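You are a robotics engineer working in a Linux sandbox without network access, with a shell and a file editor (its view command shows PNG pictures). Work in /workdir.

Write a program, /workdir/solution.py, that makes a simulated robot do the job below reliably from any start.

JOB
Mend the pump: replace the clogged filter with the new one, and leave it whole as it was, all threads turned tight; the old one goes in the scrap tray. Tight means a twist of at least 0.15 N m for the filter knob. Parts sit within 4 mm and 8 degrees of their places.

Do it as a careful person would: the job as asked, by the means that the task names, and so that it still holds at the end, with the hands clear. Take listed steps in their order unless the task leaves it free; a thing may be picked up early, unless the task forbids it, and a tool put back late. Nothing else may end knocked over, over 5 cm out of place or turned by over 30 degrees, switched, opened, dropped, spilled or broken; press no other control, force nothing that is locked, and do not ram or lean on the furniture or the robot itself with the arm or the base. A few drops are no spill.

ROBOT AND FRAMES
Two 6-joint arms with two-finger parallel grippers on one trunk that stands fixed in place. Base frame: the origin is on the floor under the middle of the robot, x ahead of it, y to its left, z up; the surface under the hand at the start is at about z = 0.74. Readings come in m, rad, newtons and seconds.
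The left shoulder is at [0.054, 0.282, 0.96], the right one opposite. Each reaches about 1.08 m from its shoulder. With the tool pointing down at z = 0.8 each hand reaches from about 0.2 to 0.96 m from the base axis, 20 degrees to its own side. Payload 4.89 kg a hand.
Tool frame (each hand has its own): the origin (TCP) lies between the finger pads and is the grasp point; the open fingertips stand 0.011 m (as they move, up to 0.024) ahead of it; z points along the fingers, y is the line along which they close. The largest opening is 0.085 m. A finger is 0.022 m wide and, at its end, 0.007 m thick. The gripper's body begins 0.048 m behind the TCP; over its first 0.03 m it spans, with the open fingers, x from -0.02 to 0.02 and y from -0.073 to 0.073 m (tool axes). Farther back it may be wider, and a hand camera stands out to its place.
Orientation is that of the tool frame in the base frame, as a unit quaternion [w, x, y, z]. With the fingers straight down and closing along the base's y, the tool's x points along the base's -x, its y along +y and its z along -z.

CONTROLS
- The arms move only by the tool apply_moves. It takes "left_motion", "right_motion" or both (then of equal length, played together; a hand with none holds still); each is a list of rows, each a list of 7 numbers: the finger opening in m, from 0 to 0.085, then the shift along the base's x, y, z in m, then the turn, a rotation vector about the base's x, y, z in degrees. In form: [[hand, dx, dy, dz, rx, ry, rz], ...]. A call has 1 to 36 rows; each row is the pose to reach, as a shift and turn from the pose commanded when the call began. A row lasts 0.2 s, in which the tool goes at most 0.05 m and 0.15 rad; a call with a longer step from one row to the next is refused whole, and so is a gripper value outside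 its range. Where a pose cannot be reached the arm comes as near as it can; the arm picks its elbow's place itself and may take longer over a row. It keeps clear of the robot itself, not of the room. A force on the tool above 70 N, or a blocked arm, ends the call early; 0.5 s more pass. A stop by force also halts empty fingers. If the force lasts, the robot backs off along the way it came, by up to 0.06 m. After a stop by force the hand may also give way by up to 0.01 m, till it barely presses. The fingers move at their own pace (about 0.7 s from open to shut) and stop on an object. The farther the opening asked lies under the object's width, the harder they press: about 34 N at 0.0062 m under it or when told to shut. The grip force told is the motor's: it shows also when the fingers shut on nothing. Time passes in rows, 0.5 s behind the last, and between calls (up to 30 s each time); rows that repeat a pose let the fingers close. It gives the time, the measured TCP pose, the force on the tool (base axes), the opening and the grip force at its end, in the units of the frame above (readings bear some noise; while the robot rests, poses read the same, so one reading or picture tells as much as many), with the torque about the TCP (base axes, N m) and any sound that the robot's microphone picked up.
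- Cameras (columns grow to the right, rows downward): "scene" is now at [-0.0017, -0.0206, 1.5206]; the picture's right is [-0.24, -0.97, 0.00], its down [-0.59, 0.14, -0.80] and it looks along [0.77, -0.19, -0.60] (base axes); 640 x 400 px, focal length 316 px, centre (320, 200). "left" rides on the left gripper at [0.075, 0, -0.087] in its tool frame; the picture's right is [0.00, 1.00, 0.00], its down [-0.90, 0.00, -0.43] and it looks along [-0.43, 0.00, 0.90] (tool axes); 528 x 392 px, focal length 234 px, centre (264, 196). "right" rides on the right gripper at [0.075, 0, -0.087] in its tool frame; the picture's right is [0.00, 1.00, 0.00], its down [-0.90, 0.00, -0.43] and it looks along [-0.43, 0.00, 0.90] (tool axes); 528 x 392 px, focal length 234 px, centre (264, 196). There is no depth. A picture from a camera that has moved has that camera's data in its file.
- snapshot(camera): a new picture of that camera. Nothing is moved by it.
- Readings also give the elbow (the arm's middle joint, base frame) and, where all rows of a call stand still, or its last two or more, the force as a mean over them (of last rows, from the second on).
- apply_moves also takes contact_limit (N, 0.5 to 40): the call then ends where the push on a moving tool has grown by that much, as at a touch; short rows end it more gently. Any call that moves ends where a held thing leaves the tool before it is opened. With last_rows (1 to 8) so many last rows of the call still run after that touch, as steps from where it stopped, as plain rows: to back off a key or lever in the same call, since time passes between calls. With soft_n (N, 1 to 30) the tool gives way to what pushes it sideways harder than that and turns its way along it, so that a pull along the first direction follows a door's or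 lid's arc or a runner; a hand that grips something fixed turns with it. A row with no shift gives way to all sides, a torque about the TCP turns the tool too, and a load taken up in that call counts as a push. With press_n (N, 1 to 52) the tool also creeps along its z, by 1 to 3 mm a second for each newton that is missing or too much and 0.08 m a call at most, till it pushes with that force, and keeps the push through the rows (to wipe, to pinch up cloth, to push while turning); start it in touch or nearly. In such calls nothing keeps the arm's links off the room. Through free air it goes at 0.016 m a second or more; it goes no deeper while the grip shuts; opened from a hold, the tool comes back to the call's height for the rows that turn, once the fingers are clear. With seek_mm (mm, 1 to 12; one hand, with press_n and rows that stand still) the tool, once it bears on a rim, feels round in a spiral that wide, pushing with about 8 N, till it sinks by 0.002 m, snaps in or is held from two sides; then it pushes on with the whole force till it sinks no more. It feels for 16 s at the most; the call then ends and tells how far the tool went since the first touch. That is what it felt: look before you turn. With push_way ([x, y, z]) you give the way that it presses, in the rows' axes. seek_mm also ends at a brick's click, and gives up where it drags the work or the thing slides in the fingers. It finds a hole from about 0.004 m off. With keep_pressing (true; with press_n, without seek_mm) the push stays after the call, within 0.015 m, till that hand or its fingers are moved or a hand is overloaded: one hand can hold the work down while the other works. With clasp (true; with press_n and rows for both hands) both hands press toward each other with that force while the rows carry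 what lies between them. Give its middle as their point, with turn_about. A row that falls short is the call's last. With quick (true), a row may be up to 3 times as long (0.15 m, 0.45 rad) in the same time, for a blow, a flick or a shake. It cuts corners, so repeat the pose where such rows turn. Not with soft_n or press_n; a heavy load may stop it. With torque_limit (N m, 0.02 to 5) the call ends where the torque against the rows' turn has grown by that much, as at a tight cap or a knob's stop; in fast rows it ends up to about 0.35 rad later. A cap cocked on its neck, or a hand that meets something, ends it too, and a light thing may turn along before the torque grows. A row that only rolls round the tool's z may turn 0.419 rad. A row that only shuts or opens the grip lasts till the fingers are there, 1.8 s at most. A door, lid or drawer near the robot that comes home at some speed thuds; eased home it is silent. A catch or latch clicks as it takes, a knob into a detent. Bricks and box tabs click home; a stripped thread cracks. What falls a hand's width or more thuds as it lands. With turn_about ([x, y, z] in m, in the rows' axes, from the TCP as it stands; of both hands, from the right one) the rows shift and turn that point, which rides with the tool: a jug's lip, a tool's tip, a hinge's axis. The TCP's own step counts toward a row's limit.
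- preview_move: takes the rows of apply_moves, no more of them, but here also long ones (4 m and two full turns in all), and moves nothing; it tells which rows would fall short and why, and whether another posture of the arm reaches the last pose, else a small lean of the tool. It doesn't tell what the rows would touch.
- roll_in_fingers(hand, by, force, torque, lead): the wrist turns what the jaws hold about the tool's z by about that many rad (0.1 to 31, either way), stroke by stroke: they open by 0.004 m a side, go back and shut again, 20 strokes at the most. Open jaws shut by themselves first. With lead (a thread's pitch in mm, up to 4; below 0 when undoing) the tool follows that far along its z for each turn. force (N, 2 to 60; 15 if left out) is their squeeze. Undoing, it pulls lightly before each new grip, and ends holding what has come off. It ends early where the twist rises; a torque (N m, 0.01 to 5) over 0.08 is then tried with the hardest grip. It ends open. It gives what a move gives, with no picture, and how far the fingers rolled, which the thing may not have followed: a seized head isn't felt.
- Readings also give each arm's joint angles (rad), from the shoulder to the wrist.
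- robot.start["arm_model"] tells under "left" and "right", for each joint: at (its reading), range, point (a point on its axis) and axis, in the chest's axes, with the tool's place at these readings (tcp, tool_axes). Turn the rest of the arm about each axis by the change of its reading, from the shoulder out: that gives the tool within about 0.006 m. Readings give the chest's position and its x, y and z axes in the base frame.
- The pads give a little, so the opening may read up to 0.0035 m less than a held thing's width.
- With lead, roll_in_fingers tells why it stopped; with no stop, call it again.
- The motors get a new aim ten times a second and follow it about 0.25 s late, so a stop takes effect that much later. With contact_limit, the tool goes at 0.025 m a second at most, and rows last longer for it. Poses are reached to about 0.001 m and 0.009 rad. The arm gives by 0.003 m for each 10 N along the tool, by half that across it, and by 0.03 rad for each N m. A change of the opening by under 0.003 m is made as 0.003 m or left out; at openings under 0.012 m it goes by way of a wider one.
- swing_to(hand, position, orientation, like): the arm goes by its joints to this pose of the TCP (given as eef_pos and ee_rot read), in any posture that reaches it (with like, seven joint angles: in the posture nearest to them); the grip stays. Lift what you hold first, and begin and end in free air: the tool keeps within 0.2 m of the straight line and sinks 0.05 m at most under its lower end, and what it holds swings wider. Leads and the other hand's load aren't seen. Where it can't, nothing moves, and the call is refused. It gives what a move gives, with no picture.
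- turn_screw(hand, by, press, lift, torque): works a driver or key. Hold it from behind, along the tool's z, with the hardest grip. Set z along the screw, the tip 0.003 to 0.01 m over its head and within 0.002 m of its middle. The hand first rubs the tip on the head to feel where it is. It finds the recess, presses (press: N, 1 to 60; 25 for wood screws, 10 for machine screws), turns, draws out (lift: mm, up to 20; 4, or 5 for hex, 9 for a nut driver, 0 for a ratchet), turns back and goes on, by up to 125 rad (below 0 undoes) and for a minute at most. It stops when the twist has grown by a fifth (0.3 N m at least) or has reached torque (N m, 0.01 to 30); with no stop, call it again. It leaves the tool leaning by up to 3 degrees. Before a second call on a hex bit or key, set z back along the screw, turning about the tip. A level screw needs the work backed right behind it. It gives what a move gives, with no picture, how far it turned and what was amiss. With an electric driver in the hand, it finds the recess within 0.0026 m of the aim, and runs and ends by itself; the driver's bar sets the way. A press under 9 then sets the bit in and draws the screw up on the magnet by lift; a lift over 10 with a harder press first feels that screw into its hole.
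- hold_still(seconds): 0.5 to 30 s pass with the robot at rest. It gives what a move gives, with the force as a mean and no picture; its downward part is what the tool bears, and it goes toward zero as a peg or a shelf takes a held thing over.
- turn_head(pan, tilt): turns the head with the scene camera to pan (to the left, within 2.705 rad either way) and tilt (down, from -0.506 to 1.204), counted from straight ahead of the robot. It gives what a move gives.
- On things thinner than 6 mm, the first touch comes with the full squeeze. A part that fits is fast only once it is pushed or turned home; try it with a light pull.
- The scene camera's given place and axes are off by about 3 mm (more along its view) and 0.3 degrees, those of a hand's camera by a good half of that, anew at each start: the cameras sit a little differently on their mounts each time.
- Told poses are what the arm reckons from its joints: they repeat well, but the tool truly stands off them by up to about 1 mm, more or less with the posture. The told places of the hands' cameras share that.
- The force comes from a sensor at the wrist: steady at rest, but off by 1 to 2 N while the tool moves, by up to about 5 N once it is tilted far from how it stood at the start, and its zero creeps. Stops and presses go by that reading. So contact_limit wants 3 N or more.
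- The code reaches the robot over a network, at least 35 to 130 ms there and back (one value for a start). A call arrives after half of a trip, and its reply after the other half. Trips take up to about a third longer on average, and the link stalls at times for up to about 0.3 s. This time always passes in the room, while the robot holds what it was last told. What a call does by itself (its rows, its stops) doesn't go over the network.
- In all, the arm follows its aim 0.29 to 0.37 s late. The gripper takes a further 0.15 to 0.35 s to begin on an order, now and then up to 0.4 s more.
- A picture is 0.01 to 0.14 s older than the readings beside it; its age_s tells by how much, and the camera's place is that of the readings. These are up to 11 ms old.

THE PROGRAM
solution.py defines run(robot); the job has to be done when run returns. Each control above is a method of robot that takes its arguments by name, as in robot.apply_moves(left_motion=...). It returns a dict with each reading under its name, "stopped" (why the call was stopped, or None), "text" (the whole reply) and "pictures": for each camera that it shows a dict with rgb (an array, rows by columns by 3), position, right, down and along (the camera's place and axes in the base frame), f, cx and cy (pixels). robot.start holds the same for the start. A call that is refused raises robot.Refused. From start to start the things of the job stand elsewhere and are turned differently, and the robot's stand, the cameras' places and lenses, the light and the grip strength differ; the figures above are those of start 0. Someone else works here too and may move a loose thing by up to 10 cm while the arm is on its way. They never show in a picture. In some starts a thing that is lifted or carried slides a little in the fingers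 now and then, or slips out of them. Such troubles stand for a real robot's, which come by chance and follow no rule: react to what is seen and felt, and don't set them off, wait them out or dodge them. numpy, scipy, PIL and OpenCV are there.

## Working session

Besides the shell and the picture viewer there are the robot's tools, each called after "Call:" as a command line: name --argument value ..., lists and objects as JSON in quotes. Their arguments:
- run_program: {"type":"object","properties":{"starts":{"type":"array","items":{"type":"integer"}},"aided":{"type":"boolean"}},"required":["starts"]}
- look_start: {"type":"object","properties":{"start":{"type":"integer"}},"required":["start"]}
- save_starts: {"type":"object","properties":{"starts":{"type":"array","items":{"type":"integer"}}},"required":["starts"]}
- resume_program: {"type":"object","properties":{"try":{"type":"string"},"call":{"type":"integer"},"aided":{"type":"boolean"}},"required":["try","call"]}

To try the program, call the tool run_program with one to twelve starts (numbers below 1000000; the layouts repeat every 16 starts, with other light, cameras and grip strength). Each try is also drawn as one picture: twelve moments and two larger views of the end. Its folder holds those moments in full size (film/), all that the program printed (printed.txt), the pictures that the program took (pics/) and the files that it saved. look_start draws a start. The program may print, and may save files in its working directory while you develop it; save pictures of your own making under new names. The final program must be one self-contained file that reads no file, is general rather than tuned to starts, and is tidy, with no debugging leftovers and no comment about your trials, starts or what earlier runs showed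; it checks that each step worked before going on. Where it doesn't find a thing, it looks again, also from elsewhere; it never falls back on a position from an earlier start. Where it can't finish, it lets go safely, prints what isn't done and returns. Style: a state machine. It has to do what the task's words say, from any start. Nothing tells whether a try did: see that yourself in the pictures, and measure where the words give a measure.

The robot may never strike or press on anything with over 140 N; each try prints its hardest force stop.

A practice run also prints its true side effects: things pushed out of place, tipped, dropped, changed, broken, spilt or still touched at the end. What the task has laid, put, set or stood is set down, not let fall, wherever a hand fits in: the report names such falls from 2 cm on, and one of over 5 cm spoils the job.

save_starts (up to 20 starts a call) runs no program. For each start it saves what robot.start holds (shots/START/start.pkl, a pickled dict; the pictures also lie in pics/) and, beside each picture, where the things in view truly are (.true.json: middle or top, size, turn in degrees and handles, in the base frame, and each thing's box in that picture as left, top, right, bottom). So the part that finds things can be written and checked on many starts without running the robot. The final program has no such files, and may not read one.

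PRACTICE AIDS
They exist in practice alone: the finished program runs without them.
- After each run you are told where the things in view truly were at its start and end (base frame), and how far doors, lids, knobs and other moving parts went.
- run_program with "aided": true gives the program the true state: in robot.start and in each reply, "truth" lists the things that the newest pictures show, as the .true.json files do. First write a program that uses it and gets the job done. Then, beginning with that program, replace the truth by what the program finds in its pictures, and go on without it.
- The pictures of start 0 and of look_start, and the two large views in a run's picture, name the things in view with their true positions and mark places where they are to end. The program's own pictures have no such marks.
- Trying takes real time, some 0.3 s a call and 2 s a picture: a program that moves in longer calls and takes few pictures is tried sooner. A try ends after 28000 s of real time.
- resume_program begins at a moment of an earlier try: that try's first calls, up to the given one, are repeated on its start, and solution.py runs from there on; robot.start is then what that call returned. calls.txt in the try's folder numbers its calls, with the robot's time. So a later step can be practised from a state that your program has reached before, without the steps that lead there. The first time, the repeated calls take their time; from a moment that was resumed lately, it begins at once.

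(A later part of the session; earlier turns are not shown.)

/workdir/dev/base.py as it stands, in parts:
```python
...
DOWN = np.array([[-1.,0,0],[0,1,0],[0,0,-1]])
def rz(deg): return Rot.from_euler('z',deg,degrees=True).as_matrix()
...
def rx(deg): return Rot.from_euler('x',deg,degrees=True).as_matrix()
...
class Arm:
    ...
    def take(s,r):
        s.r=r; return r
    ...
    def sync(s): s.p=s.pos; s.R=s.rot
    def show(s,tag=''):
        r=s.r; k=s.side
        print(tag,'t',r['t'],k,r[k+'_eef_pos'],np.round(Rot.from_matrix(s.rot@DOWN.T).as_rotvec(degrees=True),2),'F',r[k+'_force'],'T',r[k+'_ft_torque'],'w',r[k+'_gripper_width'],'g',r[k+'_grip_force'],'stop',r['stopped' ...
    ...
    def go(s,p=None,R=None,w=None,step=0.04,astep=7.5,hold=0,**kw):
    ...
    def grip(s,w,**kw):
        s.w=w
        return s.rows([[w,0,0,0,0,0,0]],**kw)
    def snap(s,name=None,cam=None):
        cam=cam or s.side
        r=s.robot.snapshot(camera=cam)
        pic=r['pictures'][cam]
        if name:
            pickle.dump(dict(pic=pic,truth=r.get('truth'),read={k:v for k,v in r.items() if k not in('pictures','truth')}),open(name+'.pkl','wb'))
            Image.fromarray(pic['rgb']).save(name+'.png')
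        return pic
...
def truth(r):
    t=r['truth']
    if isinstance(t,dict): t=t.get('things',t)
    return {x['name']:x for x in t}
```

Call:
run_program --starts '[0]' --aided true

```text
start 0: the program ran to its end; ended at 21 s after 21 calls; force stops 0; side effects: none; picture: runs/002_start0/film.png
truly, at the start (base frame, m): new filter middle [0.799, 0.189, 0.771], turned 55.0 degrees; filter cage middle [0.781, -0.03, 0.833], turned -90.0 degrees; filter end plate middle [0.781, -0.03, 0.859], turned -90.0 degrees; filter knob middle [0.781, -0.03, 0.875], turned -90.0 degrees; clogged filter middle [0.781, -0.03, 0.831], turned -90.0 degrees; pump scrap top [0.801, -0.215, 0.758], turned -90.0 degrees; bath water pump middle [0.795, -0.03, 0.812], turned -90.0 degrees
truly, at the end (base frame, m): new filter middle [0.799, 0.189, 0.771], turned 55.0 degrees; filter cage middle [0.781, -0.03, 0.833], turned -90.0 degrees; filter end plate middle [0.781, -0.03, 0.859], turned -90.0 degrees; filter knob middle [0.781, -0.03, 0.875], turned -90.0 degrees; clogged filter middle [0.781, -0.03, 0.831], turned -90.0 degrees; pump scrap top [0.801, -0.215, 0.758], turned -90.0 degrees; bath water pump middle [0.795, -0.03, 0.812], turned -90.0 degrees; slate service board middle [0.781, -0.03, 0.759], turned -90.0 degrees; pump leaflet middle [0.993, -0.088, 0.873], turned -90.0 degrees; scrap tray middle [0.801, -0.215, 0.765], turned -90.0 degrees
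on: [0.0, -0.0, 0.9601]
chest axes: [[1.0, -0.0001, 0.0], [0.0001, 1.0, 0.0001], [0.0, -0.0001, 1.0]]
head pan, tilt: [-0.241, 0.648]
dict_keys(['stopped', 'text', 't', 'left_eef_pos', 'left_ee_rot', 'left_force', 'left_ft_torque', 'left_gripper_width', 'left_grip_force', 'left_joint angles', 'left_elbow', 'right_eef_pos', 'right_ee_rot', 'right_force', 'right_ft_torque', 'right_gripper_width', 'right_grip_force', 'right_joint angles', 'right_elbow', "left joints allow a turn about the tool's z of", 'chest position', 'chest axes', 'head pan, tilt', 'truth', 'pictures'])
 t 4.5 left [0.7598, -0.0296, 0.9504] [  0.   -39.88  -0.12] F [0.4, 0.2, 1.3] T [-0.05, 0.13, -0.04] w 0.0852 g 0.0 stop None J [0.499, 0.714, 0.0, 1.405, 2.752, 1.883, 0.393]
 t 6.1 left [0.8, 0.0602, 0.9506] [  0.   -39.88  -0.23] F [0.3, -0.3, 1.4] T [0.01, 0.12, 0.01] w 0.0852 g 0.0 stop None J [0.354, 0.681, 0.0, 1.473, 2.819, 1.794, 0.272]
 t 8.0 left [0.7998, -0.1201, 0.9502] [  0.23 -39.88  -0.12] F [0.7, 0.0, 1.4] T [-0.06, 0.18, -0.03] w 0.0852 g 0.0 stop None J [0.578, 0.915, 0.0, 1.021, 2.545, 1.93, 0.461]
 t 10.0 left [0.7805, -0.0297, 0.9505] [-0.23 -0.11 -0.11] F [-0.1, -0.1, -0.8] T [0.0, -0.03, 0.0] w 0.0852 g 0.1 stop None J [0.4, 0.953, 0.0, 0.654, 1.609, 1.569, 0.398]
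 t 11.1 left [0.7809, -0.0298, 0.9105] [-0.11 -0.11 -0.11] F [0.0, -0.1, -0.2] T [0.0, -0.02, 0.01] w 0.0852 g 0.1 stop None J [0.4, 0.967, 0.0, 0.73, 1.698, 1.571, 0.398]
 t 12.9 left [0.7394, -0.0295, 0.9205] [  0.   -35.17  -0.23] F [0.6, -0.1, 0.9] T [-0.02, 0.12, -0.01] w 0.0852 g 0.1 stop None J [0.501, 0.712, 0.0, 1.442, 2.705, 1.85, 0.417]
 t 14.2 left [0.7191, -0.0296, 0.8301] [  0.   -45.03   0.12] F [0.4, -0.1, 1.8] T [-0.03, 0.16, -0.02] w 0.0852 g 0.0 stop None J [0.541, 0.86, 0.0, 1.583, 3.152, 1.944, 0.403]
 t 15.6 left [0.6998, -0.0291, 0.9203] [  0.   -35.02   0.23] F [0.6, 0.1, 1.1] T [-0.04, 0.1, -0.03] w 0.0852 g 0.0 stop None J [0.531, 0.651, 0.0, 1.55, 2.744, 1.868, 0.452]
 t 17.7 left [0.7984, 0.1893, 0.9206] [ 0.   -0.11  0.  ] F [0.5, 0.3, -0.5] T [-0.03, 0.06, 0.0] w 0.0852 g 0.1 stop None J [0.129, 0.738, 0.0, 1.122, 1.862, 1.573, 0.129]
 t 19.1 left [0.7989, 0.1894, 0.8206] [ 0.   -0.11  0.  ] F [0.2, -0.1, 0.2] T [0.02, -0.01, 0.0] w 0.0852 g 0.1 stop None J [0.129, 0.836, 0.0, 1.218, 2.056, 1.571, 0.129]
 t 20.8 left [0.7986, 0.1894, 0.9505] [ 0.   -0.11  0.  ] F [0.2, 0.2, -0.8] T [-0.01, 0.02, -0.01] w 0.0852 g 0.0 stop None J [0.129, 0.719, 0.0, 1.077, 1.798, 1.571, 0.129]
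```

```bash
cd /workdir; ls -R runs/002_start0 | head -80; cat runs/002_start0/printed.txt | head -40; cat runs/002_start0/calls.txt | cut -c1-200; cat > dev/mont.py <<'E'
import sys
from PIL import Image
# usage: mont.py out scale cols files...
out=sys.argv[1]; sc=float(sys.argv[2]); cols=int(sys.argv[3]); fs=sys.argv[4:]
ims=[Image.open(f).convert('RGB') for f in fs]
ims=[i.resize((int(i.width*sc),int(i.height*sc)),Image.LANCZOS) for i in ims]
w=max(i.width for i in ims); h=max(i.height for i in ims)
W=Image.new('RGB',(w*cols,h*((len(ims)+cols-1)//cols)))
for k,i in enumerate(ims): W.paste(i,((k%cols)*w,(k//cols)*h))
W.save(out)
E
```

```text
runs/002_start0:
a0.pkl
a0.png
a1.pkl
a1.png
a2.pkl
a2.png
a3.pkl
a3.png
a4.pkl
a4.png
a5.pkl
a5.png
a6.pkl
a6.png
a7.pkl
a7.png
a8.pkl
a8.png
calls.txt
film
film.png
pics
printed.txt
solution.py

runs/002_start0/film:
00_0s.png
01_0s.png
02_6s.png
03_6s.png
04_6s.png
05_13s.png
06_13s.png
07_19s.png
08_19s.png
09_19s.png
10_21s.png
11_21s.png

runs/002_start0/pics:
000_left.json
000_left.png
000_right.json
000_right.png
000_scene.json
000_scene.png
002_left.json
002_left.png
004_left.json
004_left.png
007_left.json
007_left.png
009_left.json
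009_left.png
011_left.json
011_left.png
013_left.json
013_left.png
017_left.json
017_left.png
020_left.json
020_left.png
023_left.json
023_left.png
<class 'list'> [{'name': 'new filter', 'centre': [0.799, 0.189, 0.771], 'size': [0.038, 0.038, 0.034], 'yaw': 55.0, 'tilt': 0, 'foot_top_z': [0.754, 0.788]}, {'name': 'filter cage', 'centre': [0.781, -0.03, 0.833], 'size': [0.047, 0.047, 0.038], 'yaw': -90.0, 'tilt': 0, 'foot_top_z': [0.814, 0.852]}, {'name': 'filter end plate', 'centre': [0.781, -0.03, 0.859], 'size': [0.05, 0.05, 0.014], 'yaw': -90.0, 'tilt': 0, 'foot_top_z': [0.852, 0.866]}, {'name': 'filter knob', 'centre': [0.781, -0.03, 0.875], 'size': [0.03, 0.03, 0.018], 'yaw': -90.0, 'tilt': 0, 'foot_top_z': [0.866, 0.884]}, {'name': 'clogged filter', 'centre': [0.781, -0.03, 0.831], 'size': [0.038, 0.038, 0.034], 'yaw': -90.0, 'tilt': 0, 'foot_top_z': [0.814, 0.848]}, {'name': 'pump scrap', 'top': [0.801, -0.215, 0.758], 'size': [0.104, 0.104], 'yaw': -90.0}, {'name': 'bath water pump', 'centre': [0.795, -0.03, 0.812], 'size': [0.056, 0.084, 0.117], 'yaw': -90.0, 'tilt': 0, 'foot_top_z': [0.754, 0.871]}]
 t 2.5 left [0.6998, -0.0301, 0.9999] [ 0.11  0.   -0.23] F [-0.4, 0.3, -0.6] T [-0.06, -0.08, 0.02] w 0.0852 g 0.1 stop None J [0.442, 0.721, 0.0, 0.944, 1.665, 1.573, 0.438]
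t: 2.5
left_eef_pos: [0.6998, -0.0301, 0.9999]
left_ee_rot: [0.0, 0.002, 1.0, 0.001]
left_force: [-0.4, 0.3, -0.6]
left_ft_torque: [-0.06, -0.08, 0.02]
left_gripper_width: 0.0852
left_grip_force: 0.1
left_joint angles: [0.442, 0.721, 0.0, 0.944, 1.665, 1.573, 0.438]
left_elbow: [0.3112, 0.294, 1.2792]
right_eef_pos: [0.4846, -0.2816, 1.1287]
right_ee_rot: [0.0, 0.001, 1.0, 0.001]
right_force: [0.2, 0.1, 0.0]
right_ft_torque: [0.0, 0.05, 0.0]
right_gripper_width: 0.0852
right_grip_force: 0.1
right_joint angles: [0.01, -0.155, 0.0, 1.749, 1.593, 1.569, 0.012]
right_elbow: [-0.0061, -0.4139, 1.38]
left joints allow a turn about the tool's z of: [3.491, -2.618]
chest position: [0.0, -0.0, 0.9601]
chest axes: [[1.0, -0.0001, 0.0], [0.0001, 1.0, 0.0001], [0.0, -0.0001, 1.0]]
head pan, tilt: [-0.241, 0.648]
dict_keys(['stopped', 'text', 't', 'left_eef_pos', 'left_ee_rot', 'left_force', 'left_ft_torque', 'left_gripper_width', 'left_grip_force', 'left_joint angles', 'left_elbow', 'right_eef_pos', 'right_ee_rot', 'right_force', 'right_ft_torque', 'right_gripper_width', 'right_grip_force', 'right_joint angles', 'right_elbow', "left joints allow a turn about the tool's z of", 'chest position', 'chest axes', 'head pan, tilt', 'truth', 'pictures'])
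 t 4.5 left [0.7598, -0.0296, 0.9504] [  0.   -39.88  -0.12] F [0.4, 0.2, 1.3] T [-0.05, 0.13, -0.04] w 0.0852 g 0.0 stop None J [0.499, 0.714, 0.0, 1.405, 2.752, 1.883, 0.393]
 t 6.1 left [0.8, 0.0602, 0.9506] [  0.   -39.88  -0.23] F [0.3, -0.3, 1.4] T [0.01, 0.12, 0.01] w 0.0852 g 0.0 stop None J [0.354, 0.681, 0.0, 1.473, 2.819, 1.794, 0.272]
 t 8.0 left [0.7998, -0.1201, 0.9502] [  0.23 -39.88  -0.12] F [0.7, 0.0, 1.4] T [-0.06, 0.18, -0.03] w 0.0852 g 0.0 stop None J [0.578, 0.915, 0.0, 1.021, 2.545, 1.93, 0.461]
 t 10.0 left [0.7805, -0.0297, 0.9505] [-0.23 -0.11 -0.11] F [-0.1, -0.1, -0.8] T [0.0, -0.03, 0.0] w 0.0852 g 0.1 stop None J [0.4, 0.953, 0.0, 0.654, 1.609, 1.569, 0.398]
 t 11.1 left [0.7809, -0.0298, 0.9105] [-0.11 -0.11 -0.11] F [0.0, -0.1, -0.2] T [0.0, -0.02, 0.01] w 0.0852 g 0.1 stop None J [0.4, 0.967, 0.0, 0.73, 1.698, 1.571, 0.398]
 t 12.9 left [0.7394, -0.0295, 0.9205] [  0.   -35.17  -0.23] F [0.6, -0.1, 0.9] T [-0.02, 0.12, -0.01] w 0.0852 g 0.1 stop None J [0.501, 0.712, 0.0, 1.442, 2.705, 1.85, 0.417]
 t 14.2 left [0.7191, -0.0296, 0.8301] [  0.   -45.03   0.12] F [0.4, -0.1, 1.8] T [-0.03, 0.16, -0.02] w 0.0852 g 0.0 stop None J [0.541, 0.86, 0.0, 1.583, 3.152, 1.944, 0.403]
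 t 15.6 left [0.6998, -0.0291, 0.9203] [  0.   -35.02   0.23] F [0.6, 0.1, 1.1] T [-0.04, 0.1, -0.03] w 0.0852 g 0.0 stop None J [0.531, 0.651, 0.0, 1.55, 2.744, 1.868, 0.452]
 t 17.7 left [0.7984, 0.1893, 0.9206] [ 0.   -0.11  0.  ] F [0.5, 0.3, -0.5] T [-0.03, 0.06, 0.0] w 0.0852 g 0.1 stop None J [0.129, 0.738, 0.0, 1.122, 1.862, 1.573, 0.129]
 t 19.1 left [0.7989, 0.1894, 0.8206] [ 0.   -0.11  0.  ] F [0.2, -0.1, 0.2] T [0.02, -0.01, 0.0] w 0.0852 g 0.1 stop None J [0.129, 0.836, 0.0, 1.218, 2.056, 1.571, 0.129]
 t 20.8 left [0.7986, 0.1894, 0.9505] [ 0.   -0.11  0.  ] F [0.2, 0.2, -0.8] T [-0.01, 0.02, -0.01] w 0.0852 g 0.0 stop None J [0.129, 0.719, 0.0, 1.077, 1.798, 1.571, 0.129]
1 2.5 s apply_moves
2 2.5 s snapshot
3 4.5 s apply_moves
4 4.8 s snapshot
5 6.1 s apply_moves
6 6.2 s snapshot
7 8.0 s apply_moves
8 8.0 s snapshot
9 10.0 s apply_moves
10 10.1 s snapshot
11 11.1 s apply_moves
12 11.1 s snapshot
13 12.9 s apply_moves
14 14.2 s apply_moves
15 14.2 s snapshot
16 15.6 s apply_moves
17 17.7 s apply_moves
18 17.7 s snapshot
19 19.1 s apply_moves
20 19.2 s snapshot
21 20.8 s apply_moves
```

```bash
cd /workdir; R=runs/002_start0; python3 dev/mont.py m1.png 1.8 2 $R/a1.png $R/a2.png $R/a3.png $R/a0.png;  python3 dev/mont.py m2.png 1.8 2 $R/a4.png $R/a5.png $R/a6.png $R/a8.png
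```

```text
(no output)
```

View /workdir/m1.png

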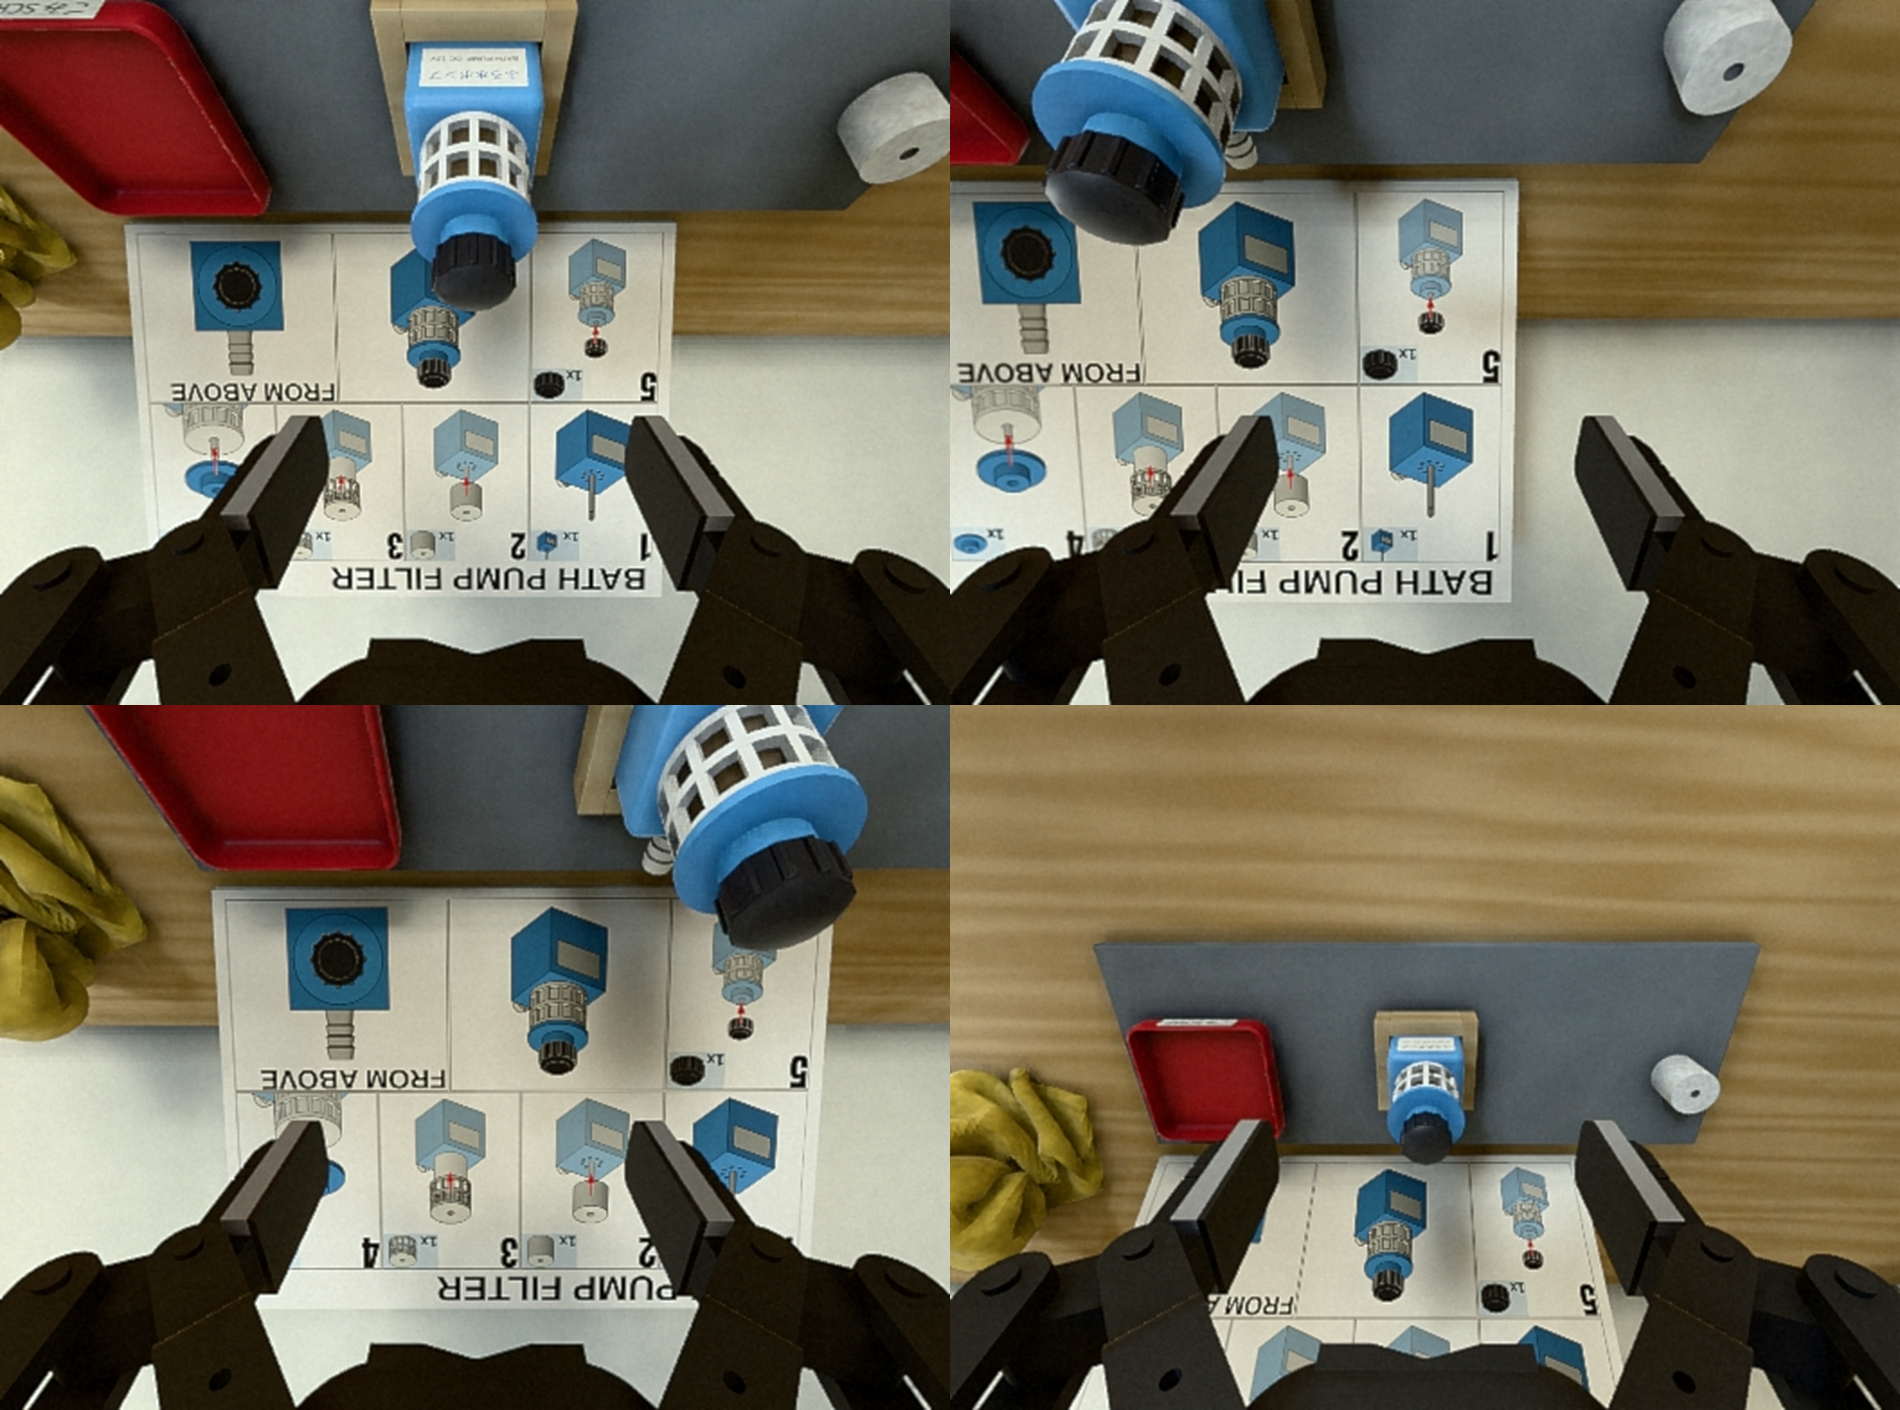

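View /workdir/m2.png

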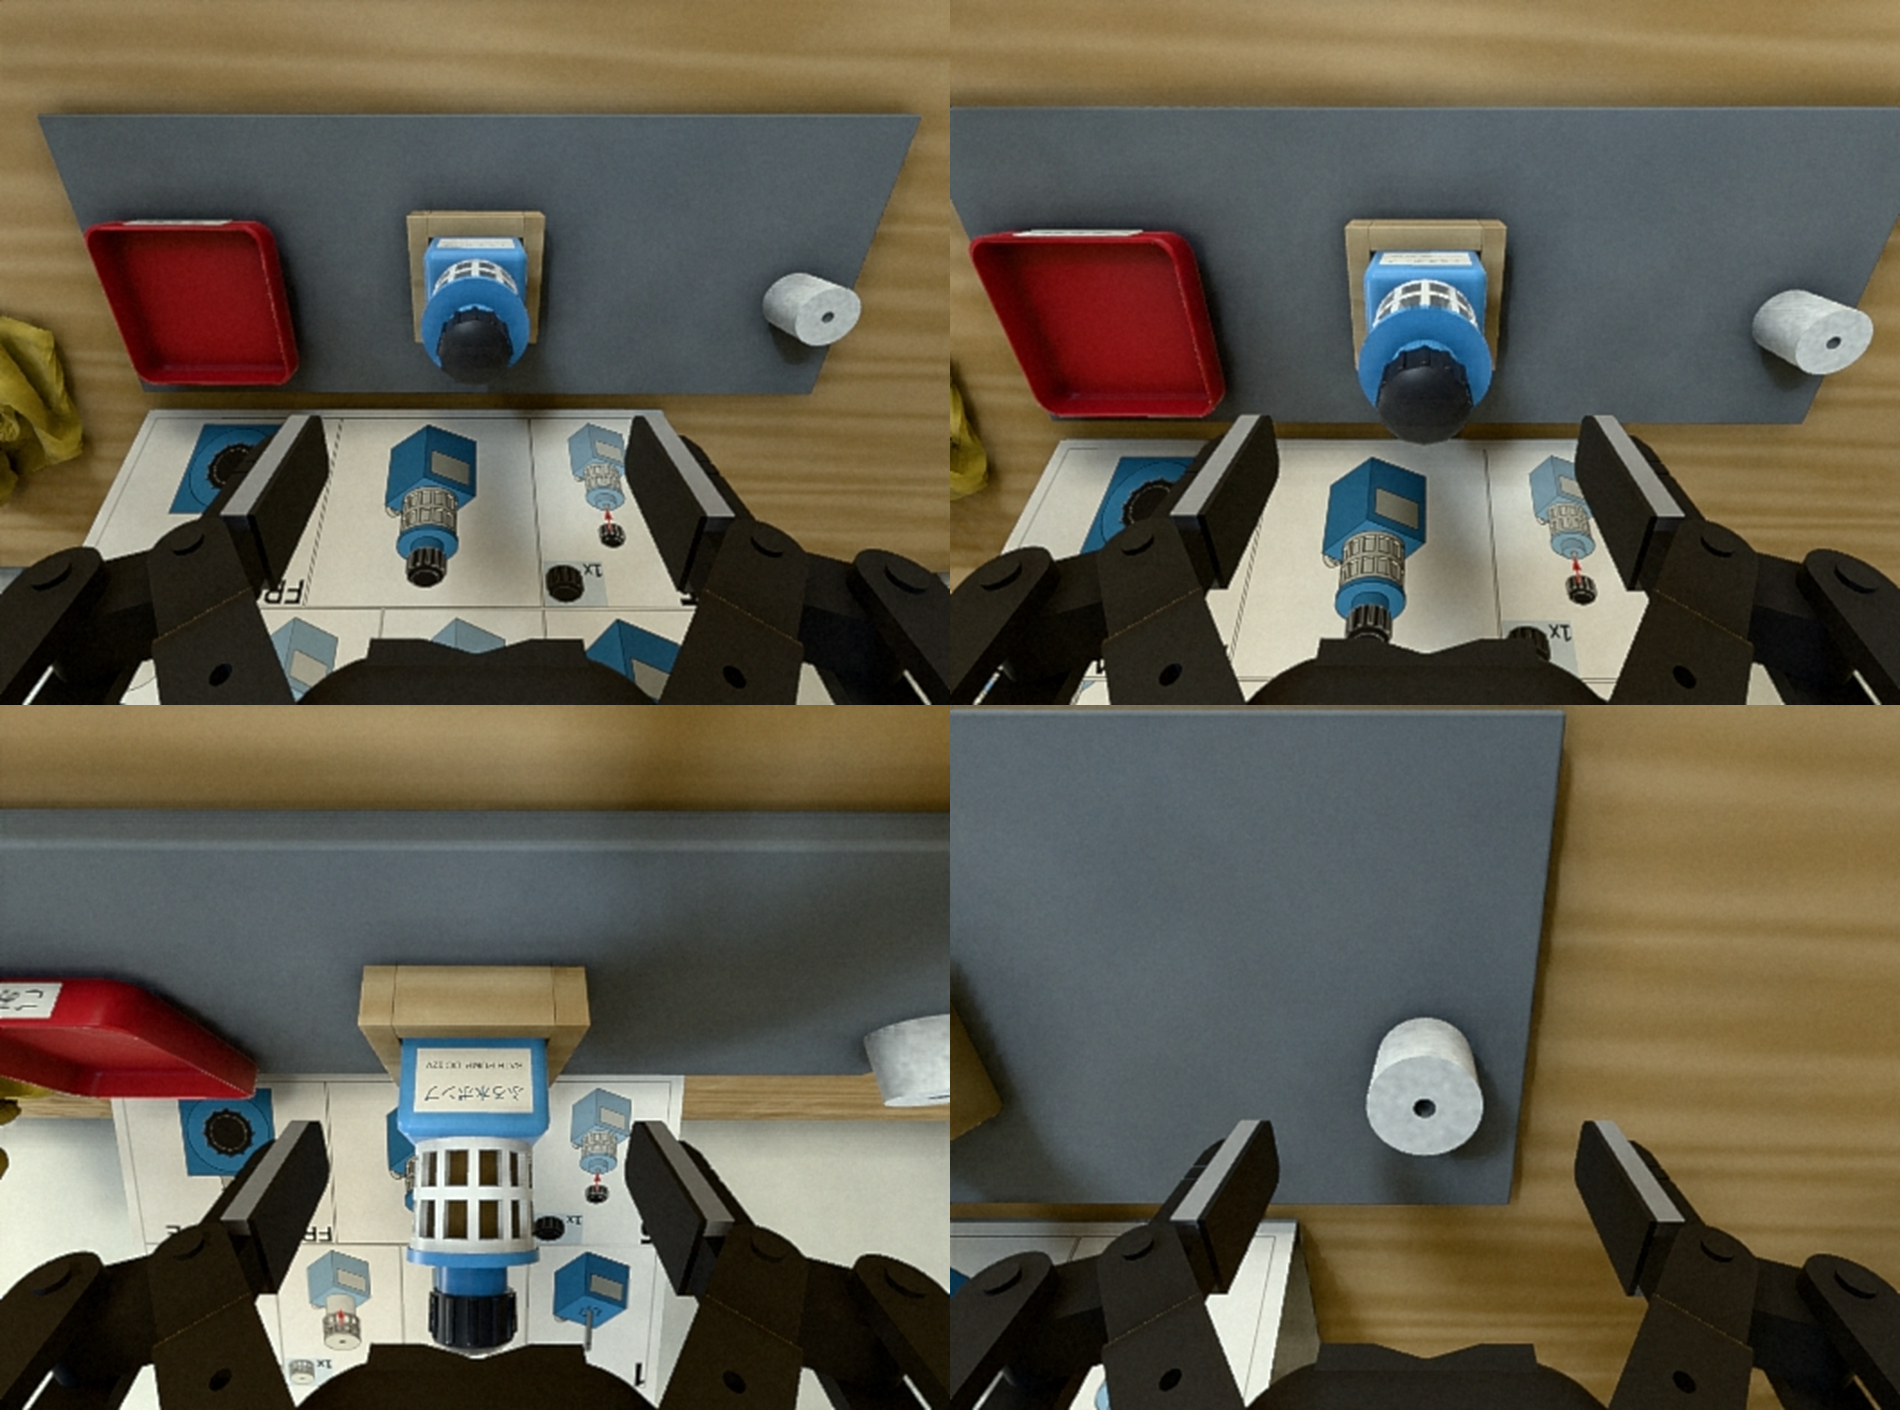

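```bash
cd /workdir; cat > dev/e2.py <<'E'
def run(robot):
    A=Arm(robot,'right'); B=Arm(robot,'left')
    A.go([0.70,-0.12,0.85],DOWN)
    for w in (0.085,0.07,0.06,0.05,0.04,0.03,0.02,0.0):
        A.go([0.70,-0.12,0.785],DOWN,w=w,hold=3)
        A.go([0.70,-0.12,0.755],step=0.001,contact_limit=4); A.show('touch %g'%w)
        A.take(robot.hold_still(seconds=0.5)); A.show('   ')
    print(A.r['text'])
    A.go([0.70,-0.12,0.93],w=0.05)
    A.go([0.781,-0.03,0.93])
    A.go([0.781,-0.03,0.8915],hold=2); A.show(); A.snap('b0')
    A.grip(0.02); A.show('grip'); A.snap('b1')
    for i in range(10):
        A.go(R=rz(12)@A.R,astep=4,hold=2); A.show('turn')
        print(truth(A.r).get('filter knob'))
    A.snap('b2')
    A.grip(0.05); A.go(R=DOWN); A.show()
    r=A.take(robot.roll_in_fingers(hand='right',by=-20,force=20,lead=-1.0)); print(r['text']); A.sync()
    A.snap('b3'); print(truth(robot.snapshot(camera='right')).get('filter knob'))
E
cat dev/base.py dev/e2.py > solution.py
```

```text
(no output)
```

Call:
run_program --starts '[0]' --aided true

```text
start 0: the program ran to its end; ended at 152 s after 47 calls; force stops 0; side effects: none; picture: runs/003_start0/film.png
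truly, at the start (base frame, m): new filter middle [0.799, 0.189, 0.771], turned 55.0 degrees; filter cage middle [0.781, -0.03, 0.833], turned -90.0 degrees; filter end plate middle [0.781, -0.03, 0.859], turned -90.0 degrees; filter knob middle [0.781, -0.03, 0.875], turned -90.0 degrees; clogged filter middle [0.781, -0.03, 0.831], turned -90.0 degrees; pump scrap top [0.801, -0.215, 0.758], turned -90.0 degrees; bath water pump middle [0.795, -0.03, 0.812], turned -90.0 degrees
truly, at the end (base frame, m): new filter middle [0.799, 0.189, 0.771], turned 55.0 degrees; filter cage middle [0.781, -0.03, 0.833], turned -89.0 degrees; filter end plate middle [0.781, -0.03, 0.859], turned -89.0 degrees; filter knob middle [0.781, -0.03, 0.878], turned -164.0 degrees; clogged filter middle [0.781, -0.03, 0.831], turned -89.0 degrees; pump scrap top [0.801, -0.215, 0.758], turned -90.0 degrees; bath water pump middle [0.795, -0.03, 0.812], turned -89.0 degrees; slate service board middle [0.781, -0.03, 0.759], turned -90.0 degrees; pump leaflet middle [0.993, -0.088, 0.873], turned -90.0 degrees; scrap tray middle [0.801, -0.215, 0.765], turned -90.0 degrees
yaw': -20.0, 'tilt': 0, 'foot_top_z': [0.866, 0.884]}
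turn t 70.0 right [0.7806, -0.03, 0.8917] [ 0.13  0.   83.68] F [-0.6, 0.4, 0.4] T [-0.03, 0.16, 0.0] w 0.03 g 30.9 stop None J [0.332, 0.883, 0.0, 0.935, 1.819, 1.569, -1.129]
{'name': 'filter knob', 'centre': [0.781, -0.029, 0.875], 'size': [0.03, 0.03, 0.018], 'yaw': -9.0, 'tilt': 0, 'foot_top_z': [0.866, 0.885]}
turn t 71.9 right [0.7807, -0.0303, 0.8917] [ 0.13  0.   95.84] F [0.5, -0.9, 0.8] T [-0.14, 0.25, -0.01] w 0.03 g 31.9 stop None J [0.33, 0.883, 0.0, 0.934, 1.815, 1.569, -1.342]
{'name': 'filter knob', 'centre': [0.781, -0.03, 0.875], 'size': [0.03, 0.03, 0.018], 'yaw': 3.0, 'tilt': 0, 'foot_top_z': [0.866, 0.885]}
turn t 73.7 right [0.781, -0.0304, 0.8916] [  0.27   0.27 107.66] F [0.0, -0.3, 0.7] T [-0.07, -0.05, 0.0] w 0.03 g 31.7 stop None J [0.33, 0.887, 0.0, 0.929, 1.81, 1.569, -1.55]
{'name': 'filter knob', 'centre': [0.781, -0.03, 0.875], 'size': [0.03, 0.03, 0.018], 'yaw': 15.0, 'tilt': 0, 'foot_top_z': [0.866, 0.884]}
turn t 75.6 right [0.7814, -0.0309, 0.8916] [  0.28   0.14 119.74] F [-0.3, -1.8, 0.1] T [-0.12, 0.0, 0.0] w 0.03 g 31.5 stop None J [0.33, 0.887, 0.0, 0.929, 1.81, 1.567, -1.759]
{'name': 'filter knob', 'centre': [0.781, -0.03, 0.875], 'size': [0.03, 0.03, 0.018], 'yaw': 27.0, 'tilt': 0, 'foot_top_z': [0.866, 0.884]}
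 t 81.2 right [0.7811, -0.0302, 0.8911] [-0.23 -0.23  0.  ] F [-0.6, 0.0, -0.3] T [0.01, -0.08, 0.01] w 0.0501 g 0.1 stop None J [0.333, 0.883, 0.0, 0.937, 1.822, 1.576, 0.333]
t: 151.4
left_eef_pos: [0.5753, 0.2641, 1.0476]
left_ee_rot: [0.001, 0.001, 1.0, 0.0]
left_force: [0.0, 0.1, -0.3]
left_mean force: [-0.03, 0.06, -0.17]
left_ft_torque: [-0.01, -0.02, -0.02]
left_gripper_width: 0.0852
left_grip_force: 0.0
left_joint angles: [0.042, 0.094, 0.0, 1.717, 1.813, 1.571, 0.04]
left_elbow: [0.1, 0.411, 1.383]
right_eef_pos: [0.7805, -0.0311, 0.8937]
right_ee_rot: [-0.002, 0.996, -0.094, -0.005]
right_force: [0.2, -0.4, 0.9]
right_mean force: [0.24, -0.2, 0.8]
right_ft_torque: [0.06, 0.04, 0.02]
right_gripper_width: 0.0441
right_grip_force: 0.1
right_joint angles: [0.328, 0.883, 0.0, 0.927, 1.803, 1.562, -2.625]
right_elbow: [0.369, -0.308, 1.2301]
chest position: [0.0, 0.0001, 0.9601]
chest axes: [[1.0, 0.0, 0.0], [0.0, 1.0, 0.0], [0.0, 0.0, 1.0]]
head pan, tilt: [-0.241, 0.648]
fingers rolled: -15.533
strokes: 6
{'name': 'filter knob', 'centre': [0.781, -0.03, 0.878], 'size': [0.03, 0.03, 0.018], 'yaw': -164.0, 'tilt': 0, 'foot_top_z': [0.869, 0.887]}
```

```bash
cd /workdir; R=runs/003_start0; grep -E "^(touch|   |grip|turn|\{)" $R/printed.txt | cut -c1-150; python3 dev/mont.py m1.png 1.5 2 $R/b0.png $R/b1.png $R/b2.png $R/b3.png; tail -5 $R/calls.txt
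```

```text
touch 0.085 t 9.9 right [0.7004, -0.1194, 0.7647] [ 0.    0.   -0.11] F [0.2, -0.4, 1.2] T [0.06, 0.02, 0.03] w 0.0852 g 0.3 stop stopped in row 25 (r
    t 10.9 right [0.7004, -0.1194, 0.7647] [ 0.11  0.   -0.11] F [0.0, -0.6, 1.0] T [0.07, 0.01, 0.02] w 0.0852 g 0.1 stop None J [0.248, 0.777, 0.0, 
touch 0.07 t 16.7 right [0.6999, -0.1203, 0.7699] [ 0.    0.   -0.11] F [0.0, -0.4, 0.6] T [0.04, 0.01, 0.03] w 0.0705 g 0.2 stop stopped in row 19 (r
    t 17.8 right [0.7, -0.1203, 0.7699] [ 0.11  0.   -0.11] F [0.0, -0.1, 0.6] T [0.0, 0.01, 0.03] w 0.0705 g 0.1 stop None J [0.246, 0.768, 0.0, 1.50
touch 0.06 t 23.0 right [0.6998, -0.1203, 0.7726] [0.   0.   0.34] F [-0.3, -0.2, 0.4] T [0.0, -0.01, 0.02] w 0.0603 g 0.4 stop stopped in row 16 (rig
    t 24.0 right [0.6998, -0.1203, 0.7726] [0.   0.   0.34] F [0.1, 0.0, 0.1] T [-0.01, 0.03, 0.02] w 0.0603 g 0.3 stop None J [0.248, 0.763, 0.0, 1.5
touch 0.05 t 28.9 right [0.7001, -0.12, 0.7745] [ 0.    0.   -0.11] F [0.0, -0.4, 0.9] T [0.02, -0.02, 0.03] w 0.0504 g 0.0 stop stopped in row 14 (ri
    t 29.9 right [0.7001, -0.12, 0.7745] [ 0.    0.   -0.11] F [-0.4, -0.2, 0.5] T [0.01, -0.05, 0.03] w 0.0504 g 0.7 stop None J [0.248, 0.761, 0.0, 
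touch 0.04 t 34.5 right [0.6996, -0.1198, 0.7762] [ 0.    0.   -0.11] F [-0.8, 0.0, 1.5] T [0.0, -0.1, 0.02] w 0.0405 g 0.5 stop stopped in row 12 (ri
    t 35.5 right [0.6996, -0.1198, 0.7762] [ 0.    0.   -0.11] F [-0.5, -0.1, 1.3] T [-0.01, -0.06, 0.02] w 0.0405 g 0.3 stop None J [0.248, 0.757, 0.
touch 0.03 t 39.9 right [0.7001, -0.1199, 0.7772] [ 0.    0.   -0.11] F [0.1, 0.1, 1.1] T [-0.02, 0.02, 0.03] w 0.0303 g 0.0 stop stopped in row 12 (r
    t 40.9 right [0.7001, -0.1199, 0.7773] [ 0.    0.   -0.11] F [0.1, 0.2, 0.1] T [-0.02, 0.01, 0.03] w 0.0303 g 0.0 stop None J [0.248, 0.757, 0.0, 
touch 0.02 t 45.1 right [0.7, -0.1199, 0.7779] [0.   0.11 0.46] F [-0.7, 0.0, 0.9] T [-0.01, -0.08, 0.03] w 0.0204 g 0.0 stop stopped in row 11 (right
    t 46.2 right [0.7, -0.1199, 0.7779] [0.   0.11 0.46] F [-0.7, 0.0, 0.2] T [0.0, -0.09, 0.04] w 0.0204 g 0.0 stop None J [0.248, 0.756, 0.0, 1.503,
touch 0 t 50.4 right [0.7001, -0.12, 0.7777] [ 0.    0.11 -0.11] F [0.1, -0.3, 1.5] T [0.05, 0.02, 0.03] w 0.0 g 28.1 stop stopped in row 11 (right ha
    t 51.4 right [0.7001, -0.12, 0.7777] [ 0.    0.11 -0.11] F [-0.5, -0.4, 1.1] T [0.04, -0.06, 0.03] w 0.0 g 27.6 stop None J [0.248, 0.756, 0.0, 1.
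grip t 57.1 right [0.781, -0.03, 0.8914] [ 0.23  0.11 -0.11] F [-0.3, -0.5, 1.0] T [0.05, -0.05, 0.02] w 0.03 g 31.2 stop None J [0.33, 0.883, 0.0, 0.
turn t 59.1 right [0.781, -0.0303, 0.8913] [ 0.23 -0.11 11.48] F [0.0, -0.3, 0.2] T [-0.02, 0.02, -0.06] w 0.03 g 31.9 stop None J [0.33, 0.881, 0.0, 
{'name': 'filter knob', 'centre': [0.781, -0.03, 0.875], 'size': [0.03, 0.03, 0.018], 'yaw': -81.0, 'tilt': 0, 'foot_top_z': [0.866, 0.884]}
turn t 61.0 right [0.781, -0.0308, 0.8914] [ 0.35  0.   23.54] F [-0.4, -0.4, 0.6] T [0.01, -0.05, -0.01] w 0.03 g 31.6 stop None J [0.33, 0.881, 0.0,
{'name': 'filter knob', 'centre': [0.781, -0.03, 0.875], 'size': [0.03, 0.03, 0.018], 'yaw': -69.0, 'tilt': 0, 'foot_top_z': [0.866, 0.884]}
turn t 62.9 right [0.7811, -0.0307, 0.8915] [ 0.23  0.12 35.75] F [-0.3, -0.7, 0.0] T [0.06, -0.03, 0.01] w 0.03 g 31.2 stop None J [0.33, 0.883, 0.0,
{'name': 'filter knob', 'centre': [0.781, -0.03, 0.875], 'size': [0.03, 0.03, 0.018], 'yaw': -57.0, 'tilt': 0, 'foot_top_z': [0.866, 0.884]}
turn t 64.8 right [0.7811, -0.0304, 0.8916] [ 0.12 -0.12 47.8 ] F [0.4, -1.0, 0.8] T [0.09, 0.06, -0.01] w 0.03 g 31.3 stop None J [0.33, 0.883, 0.0, 
{'name': 'filter knob', 'centre': [0.781, -0.03, 0.875], 'size': [0.03, 0.03, 0.018], 'yaw': -45.0, 'tilt': 0, 'foot_top_z': [0.866, 0.884]}
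turn t 66.5 right [0.7811, -0.0307, 0.8915] [ 0.24 -0.12 59.59] F [-0.7, -0.6, -0.1] T [0.04, -0.14, 0.01] w 0.03 g 31.1 stop None J [0.33, 0.883, 0.0
{'name': 'filter knob', 'centre': [0.781, -0.03, 0.875], 'size': [0.03, 0.03, 0.018], 'yaw': -33.0, 'tilt': 0, 'foot_top_z': [0.866, 0.884]}
turn t 68.1 right [0.7808, -0.0299, 0.8916] [ 0.12  0.   71.86] F [0.1, -2.1, 0.5] T [-0.04, 0.04, 0.0] w 0.03 g 31.4 stop None J [0.332, 0.883, 0.0, 
{'name': 'filter knob', 'centre': [0.781, -0.029, 0.875], 'size': [0.03, 0.03, 0.018], 'yaw': -20.0, 'tilt': 0, 'foot_top_z': [0.866, 0.884]}
turn t 70.0 right [0.7806, -0.03, 0.8917] [ 0.13  0.   83.68] F [-0.6, 0.4, 0.4] T [-0.03, 0.16, 0.0] w 0.03 g 30.9 stop None J [0.332, 0.883, 0.0, 0.
{'name': 'filter knob', 'centre': [0.781, -0.029, 0.875], 'size': [0.03, 0.03, 0.018], 'yaw': -9.0, 'tilt': 0, 'foot_top_z': [0.866, 0.885]}
turn t 71.9 right [0.7807, -0.0303, 0.8917] [ 0.13  0.   95.84] F [0.5, -0.9, 0.8] T [-0.14, 0.25, -0.01] w 0.03 g 31.9 stop None J [0.33, 0.883, 0.0,
{'name': 'filter knob', 'centre': [0.781, -0.03, 0.875], 'size': [0.03, 0.03, 0.018], 'yaw': 3.0, 'tilt': 0, 'foot_top_z': [0.866, 0.885]}
turn t 73.7 right [0.781, -0.0304, 0.8916] [  0.27   0.27 107.66] F [0.0, -0.3, 0.7] T [-0.07, -0.05, 0.0] w 0.03 g 31.7 stop None J [0.33, 0.887, 0.0
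{'name': 'filter knob', 'centre': [0.781, -0.03, 0.875], 'size': [0.03, 0.03, 0.018], 'yaw': 15.0, 'tilt': 0, 'foot_top_z': [0.866, 0.884]}
turn t 75.6 right [0.7814, -0.0309, 0.8916] [  0.28   0.14 119.74] F [-0.3, -1.8, 0.1] T [-0.12, 0.0, 0.0] w 0.03 g 31.5 stop None J [0.33, 0.887, 0.0
{'name': 'filter knob', 'centre': [0.781, -0.03, 0.875], 'size': [0.03, 0.03, 0.018], 'yaw': 27.0, 'tilt': 0, 'foot_top_z': [0.866, 0.884]}
{'name': 'filter knob', 'centre': [0.781, -0.03, 0.878], 'size': [0.03, 0.03, 0.018], 'yaw': -164.0, 'tilt': 0, 'foot_top_z': [0.869, 0.887]}
43 77.3 s apply_moves
44 81.2 s apply_moves
45 151.4 s roll_in_fingers
46 151.5 s snapshot
47 151.6 s snapshot
```

View /workdir/m1.png

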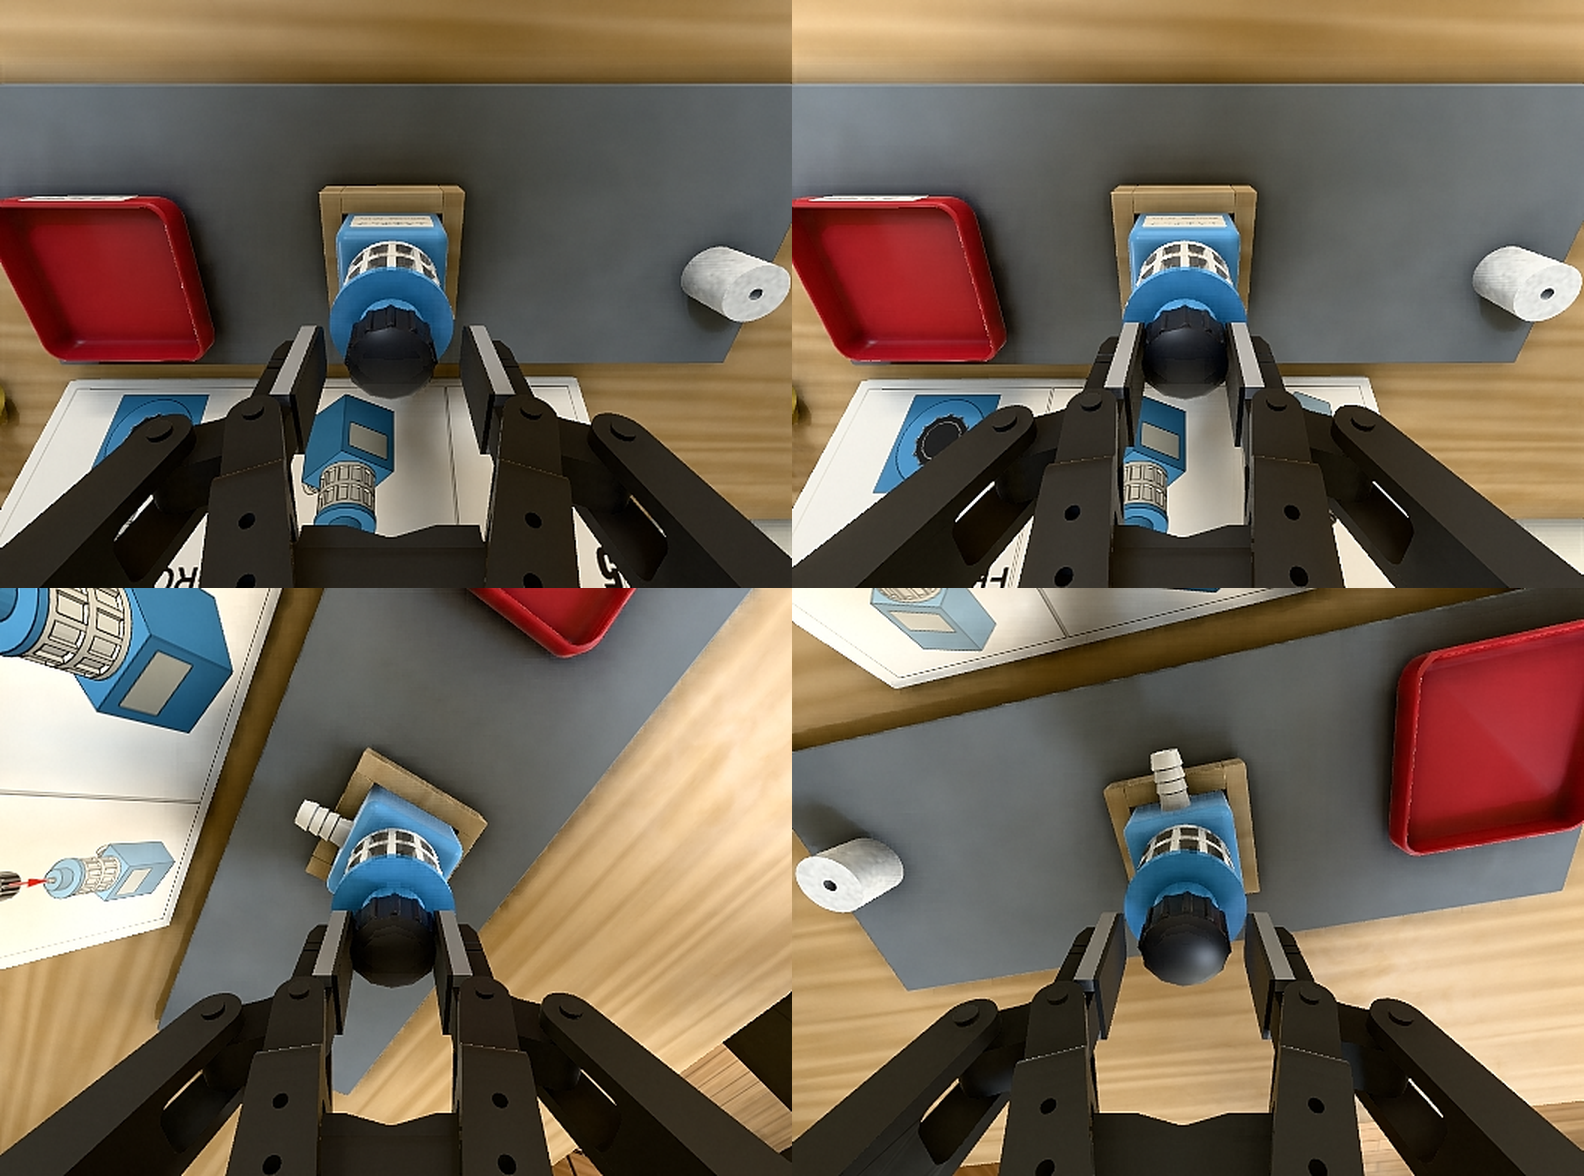

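```bash
cd /workdir; cat > dev/e3.py <<'E'
def tail(r):
    t=r['text']; return t[t.find('head pan'):].split('\n',1)[1:] , r['stopped']
def run(robot):
    A=Arm(robot,'right'); B=Arm(robot,'left')
    A.go([0.781,-0.03,0.894],rz(90)@DOWN); A.go(R=DOWN)
    for k in range(3):
        r=A.take(robot.roll_in_fingers(hand='right',by=-20,force=20,lead=-1.0)); print(tail(r), [k for k in r if 'left' not in k and 'right' not in k]); A.sync(); A.show()
        print(truth(robot.snapshot(camera='right')).get('filter knob'))
        if r['right_grip_force']>5: break
    A.w=0.02
    A.go(A.p+[0,0,0.02]); A.show(); 
    A.go([0.781,-0.03,0.93],rz(60)@DOWN); A.go(R=DOWN); A.snap('c0')
    B.go([0.74,0.14,1.0],DOWN)
    B.go([0.775,0.13,0.93],rx(-60)@rz(-90)@DOWN); B.show(); B.snap('c1')
    print(truth(robot.snapshot(camera='left')))
E
cat dev/base.py dev/e3.py > solution.py
```

```text
(no output)
```

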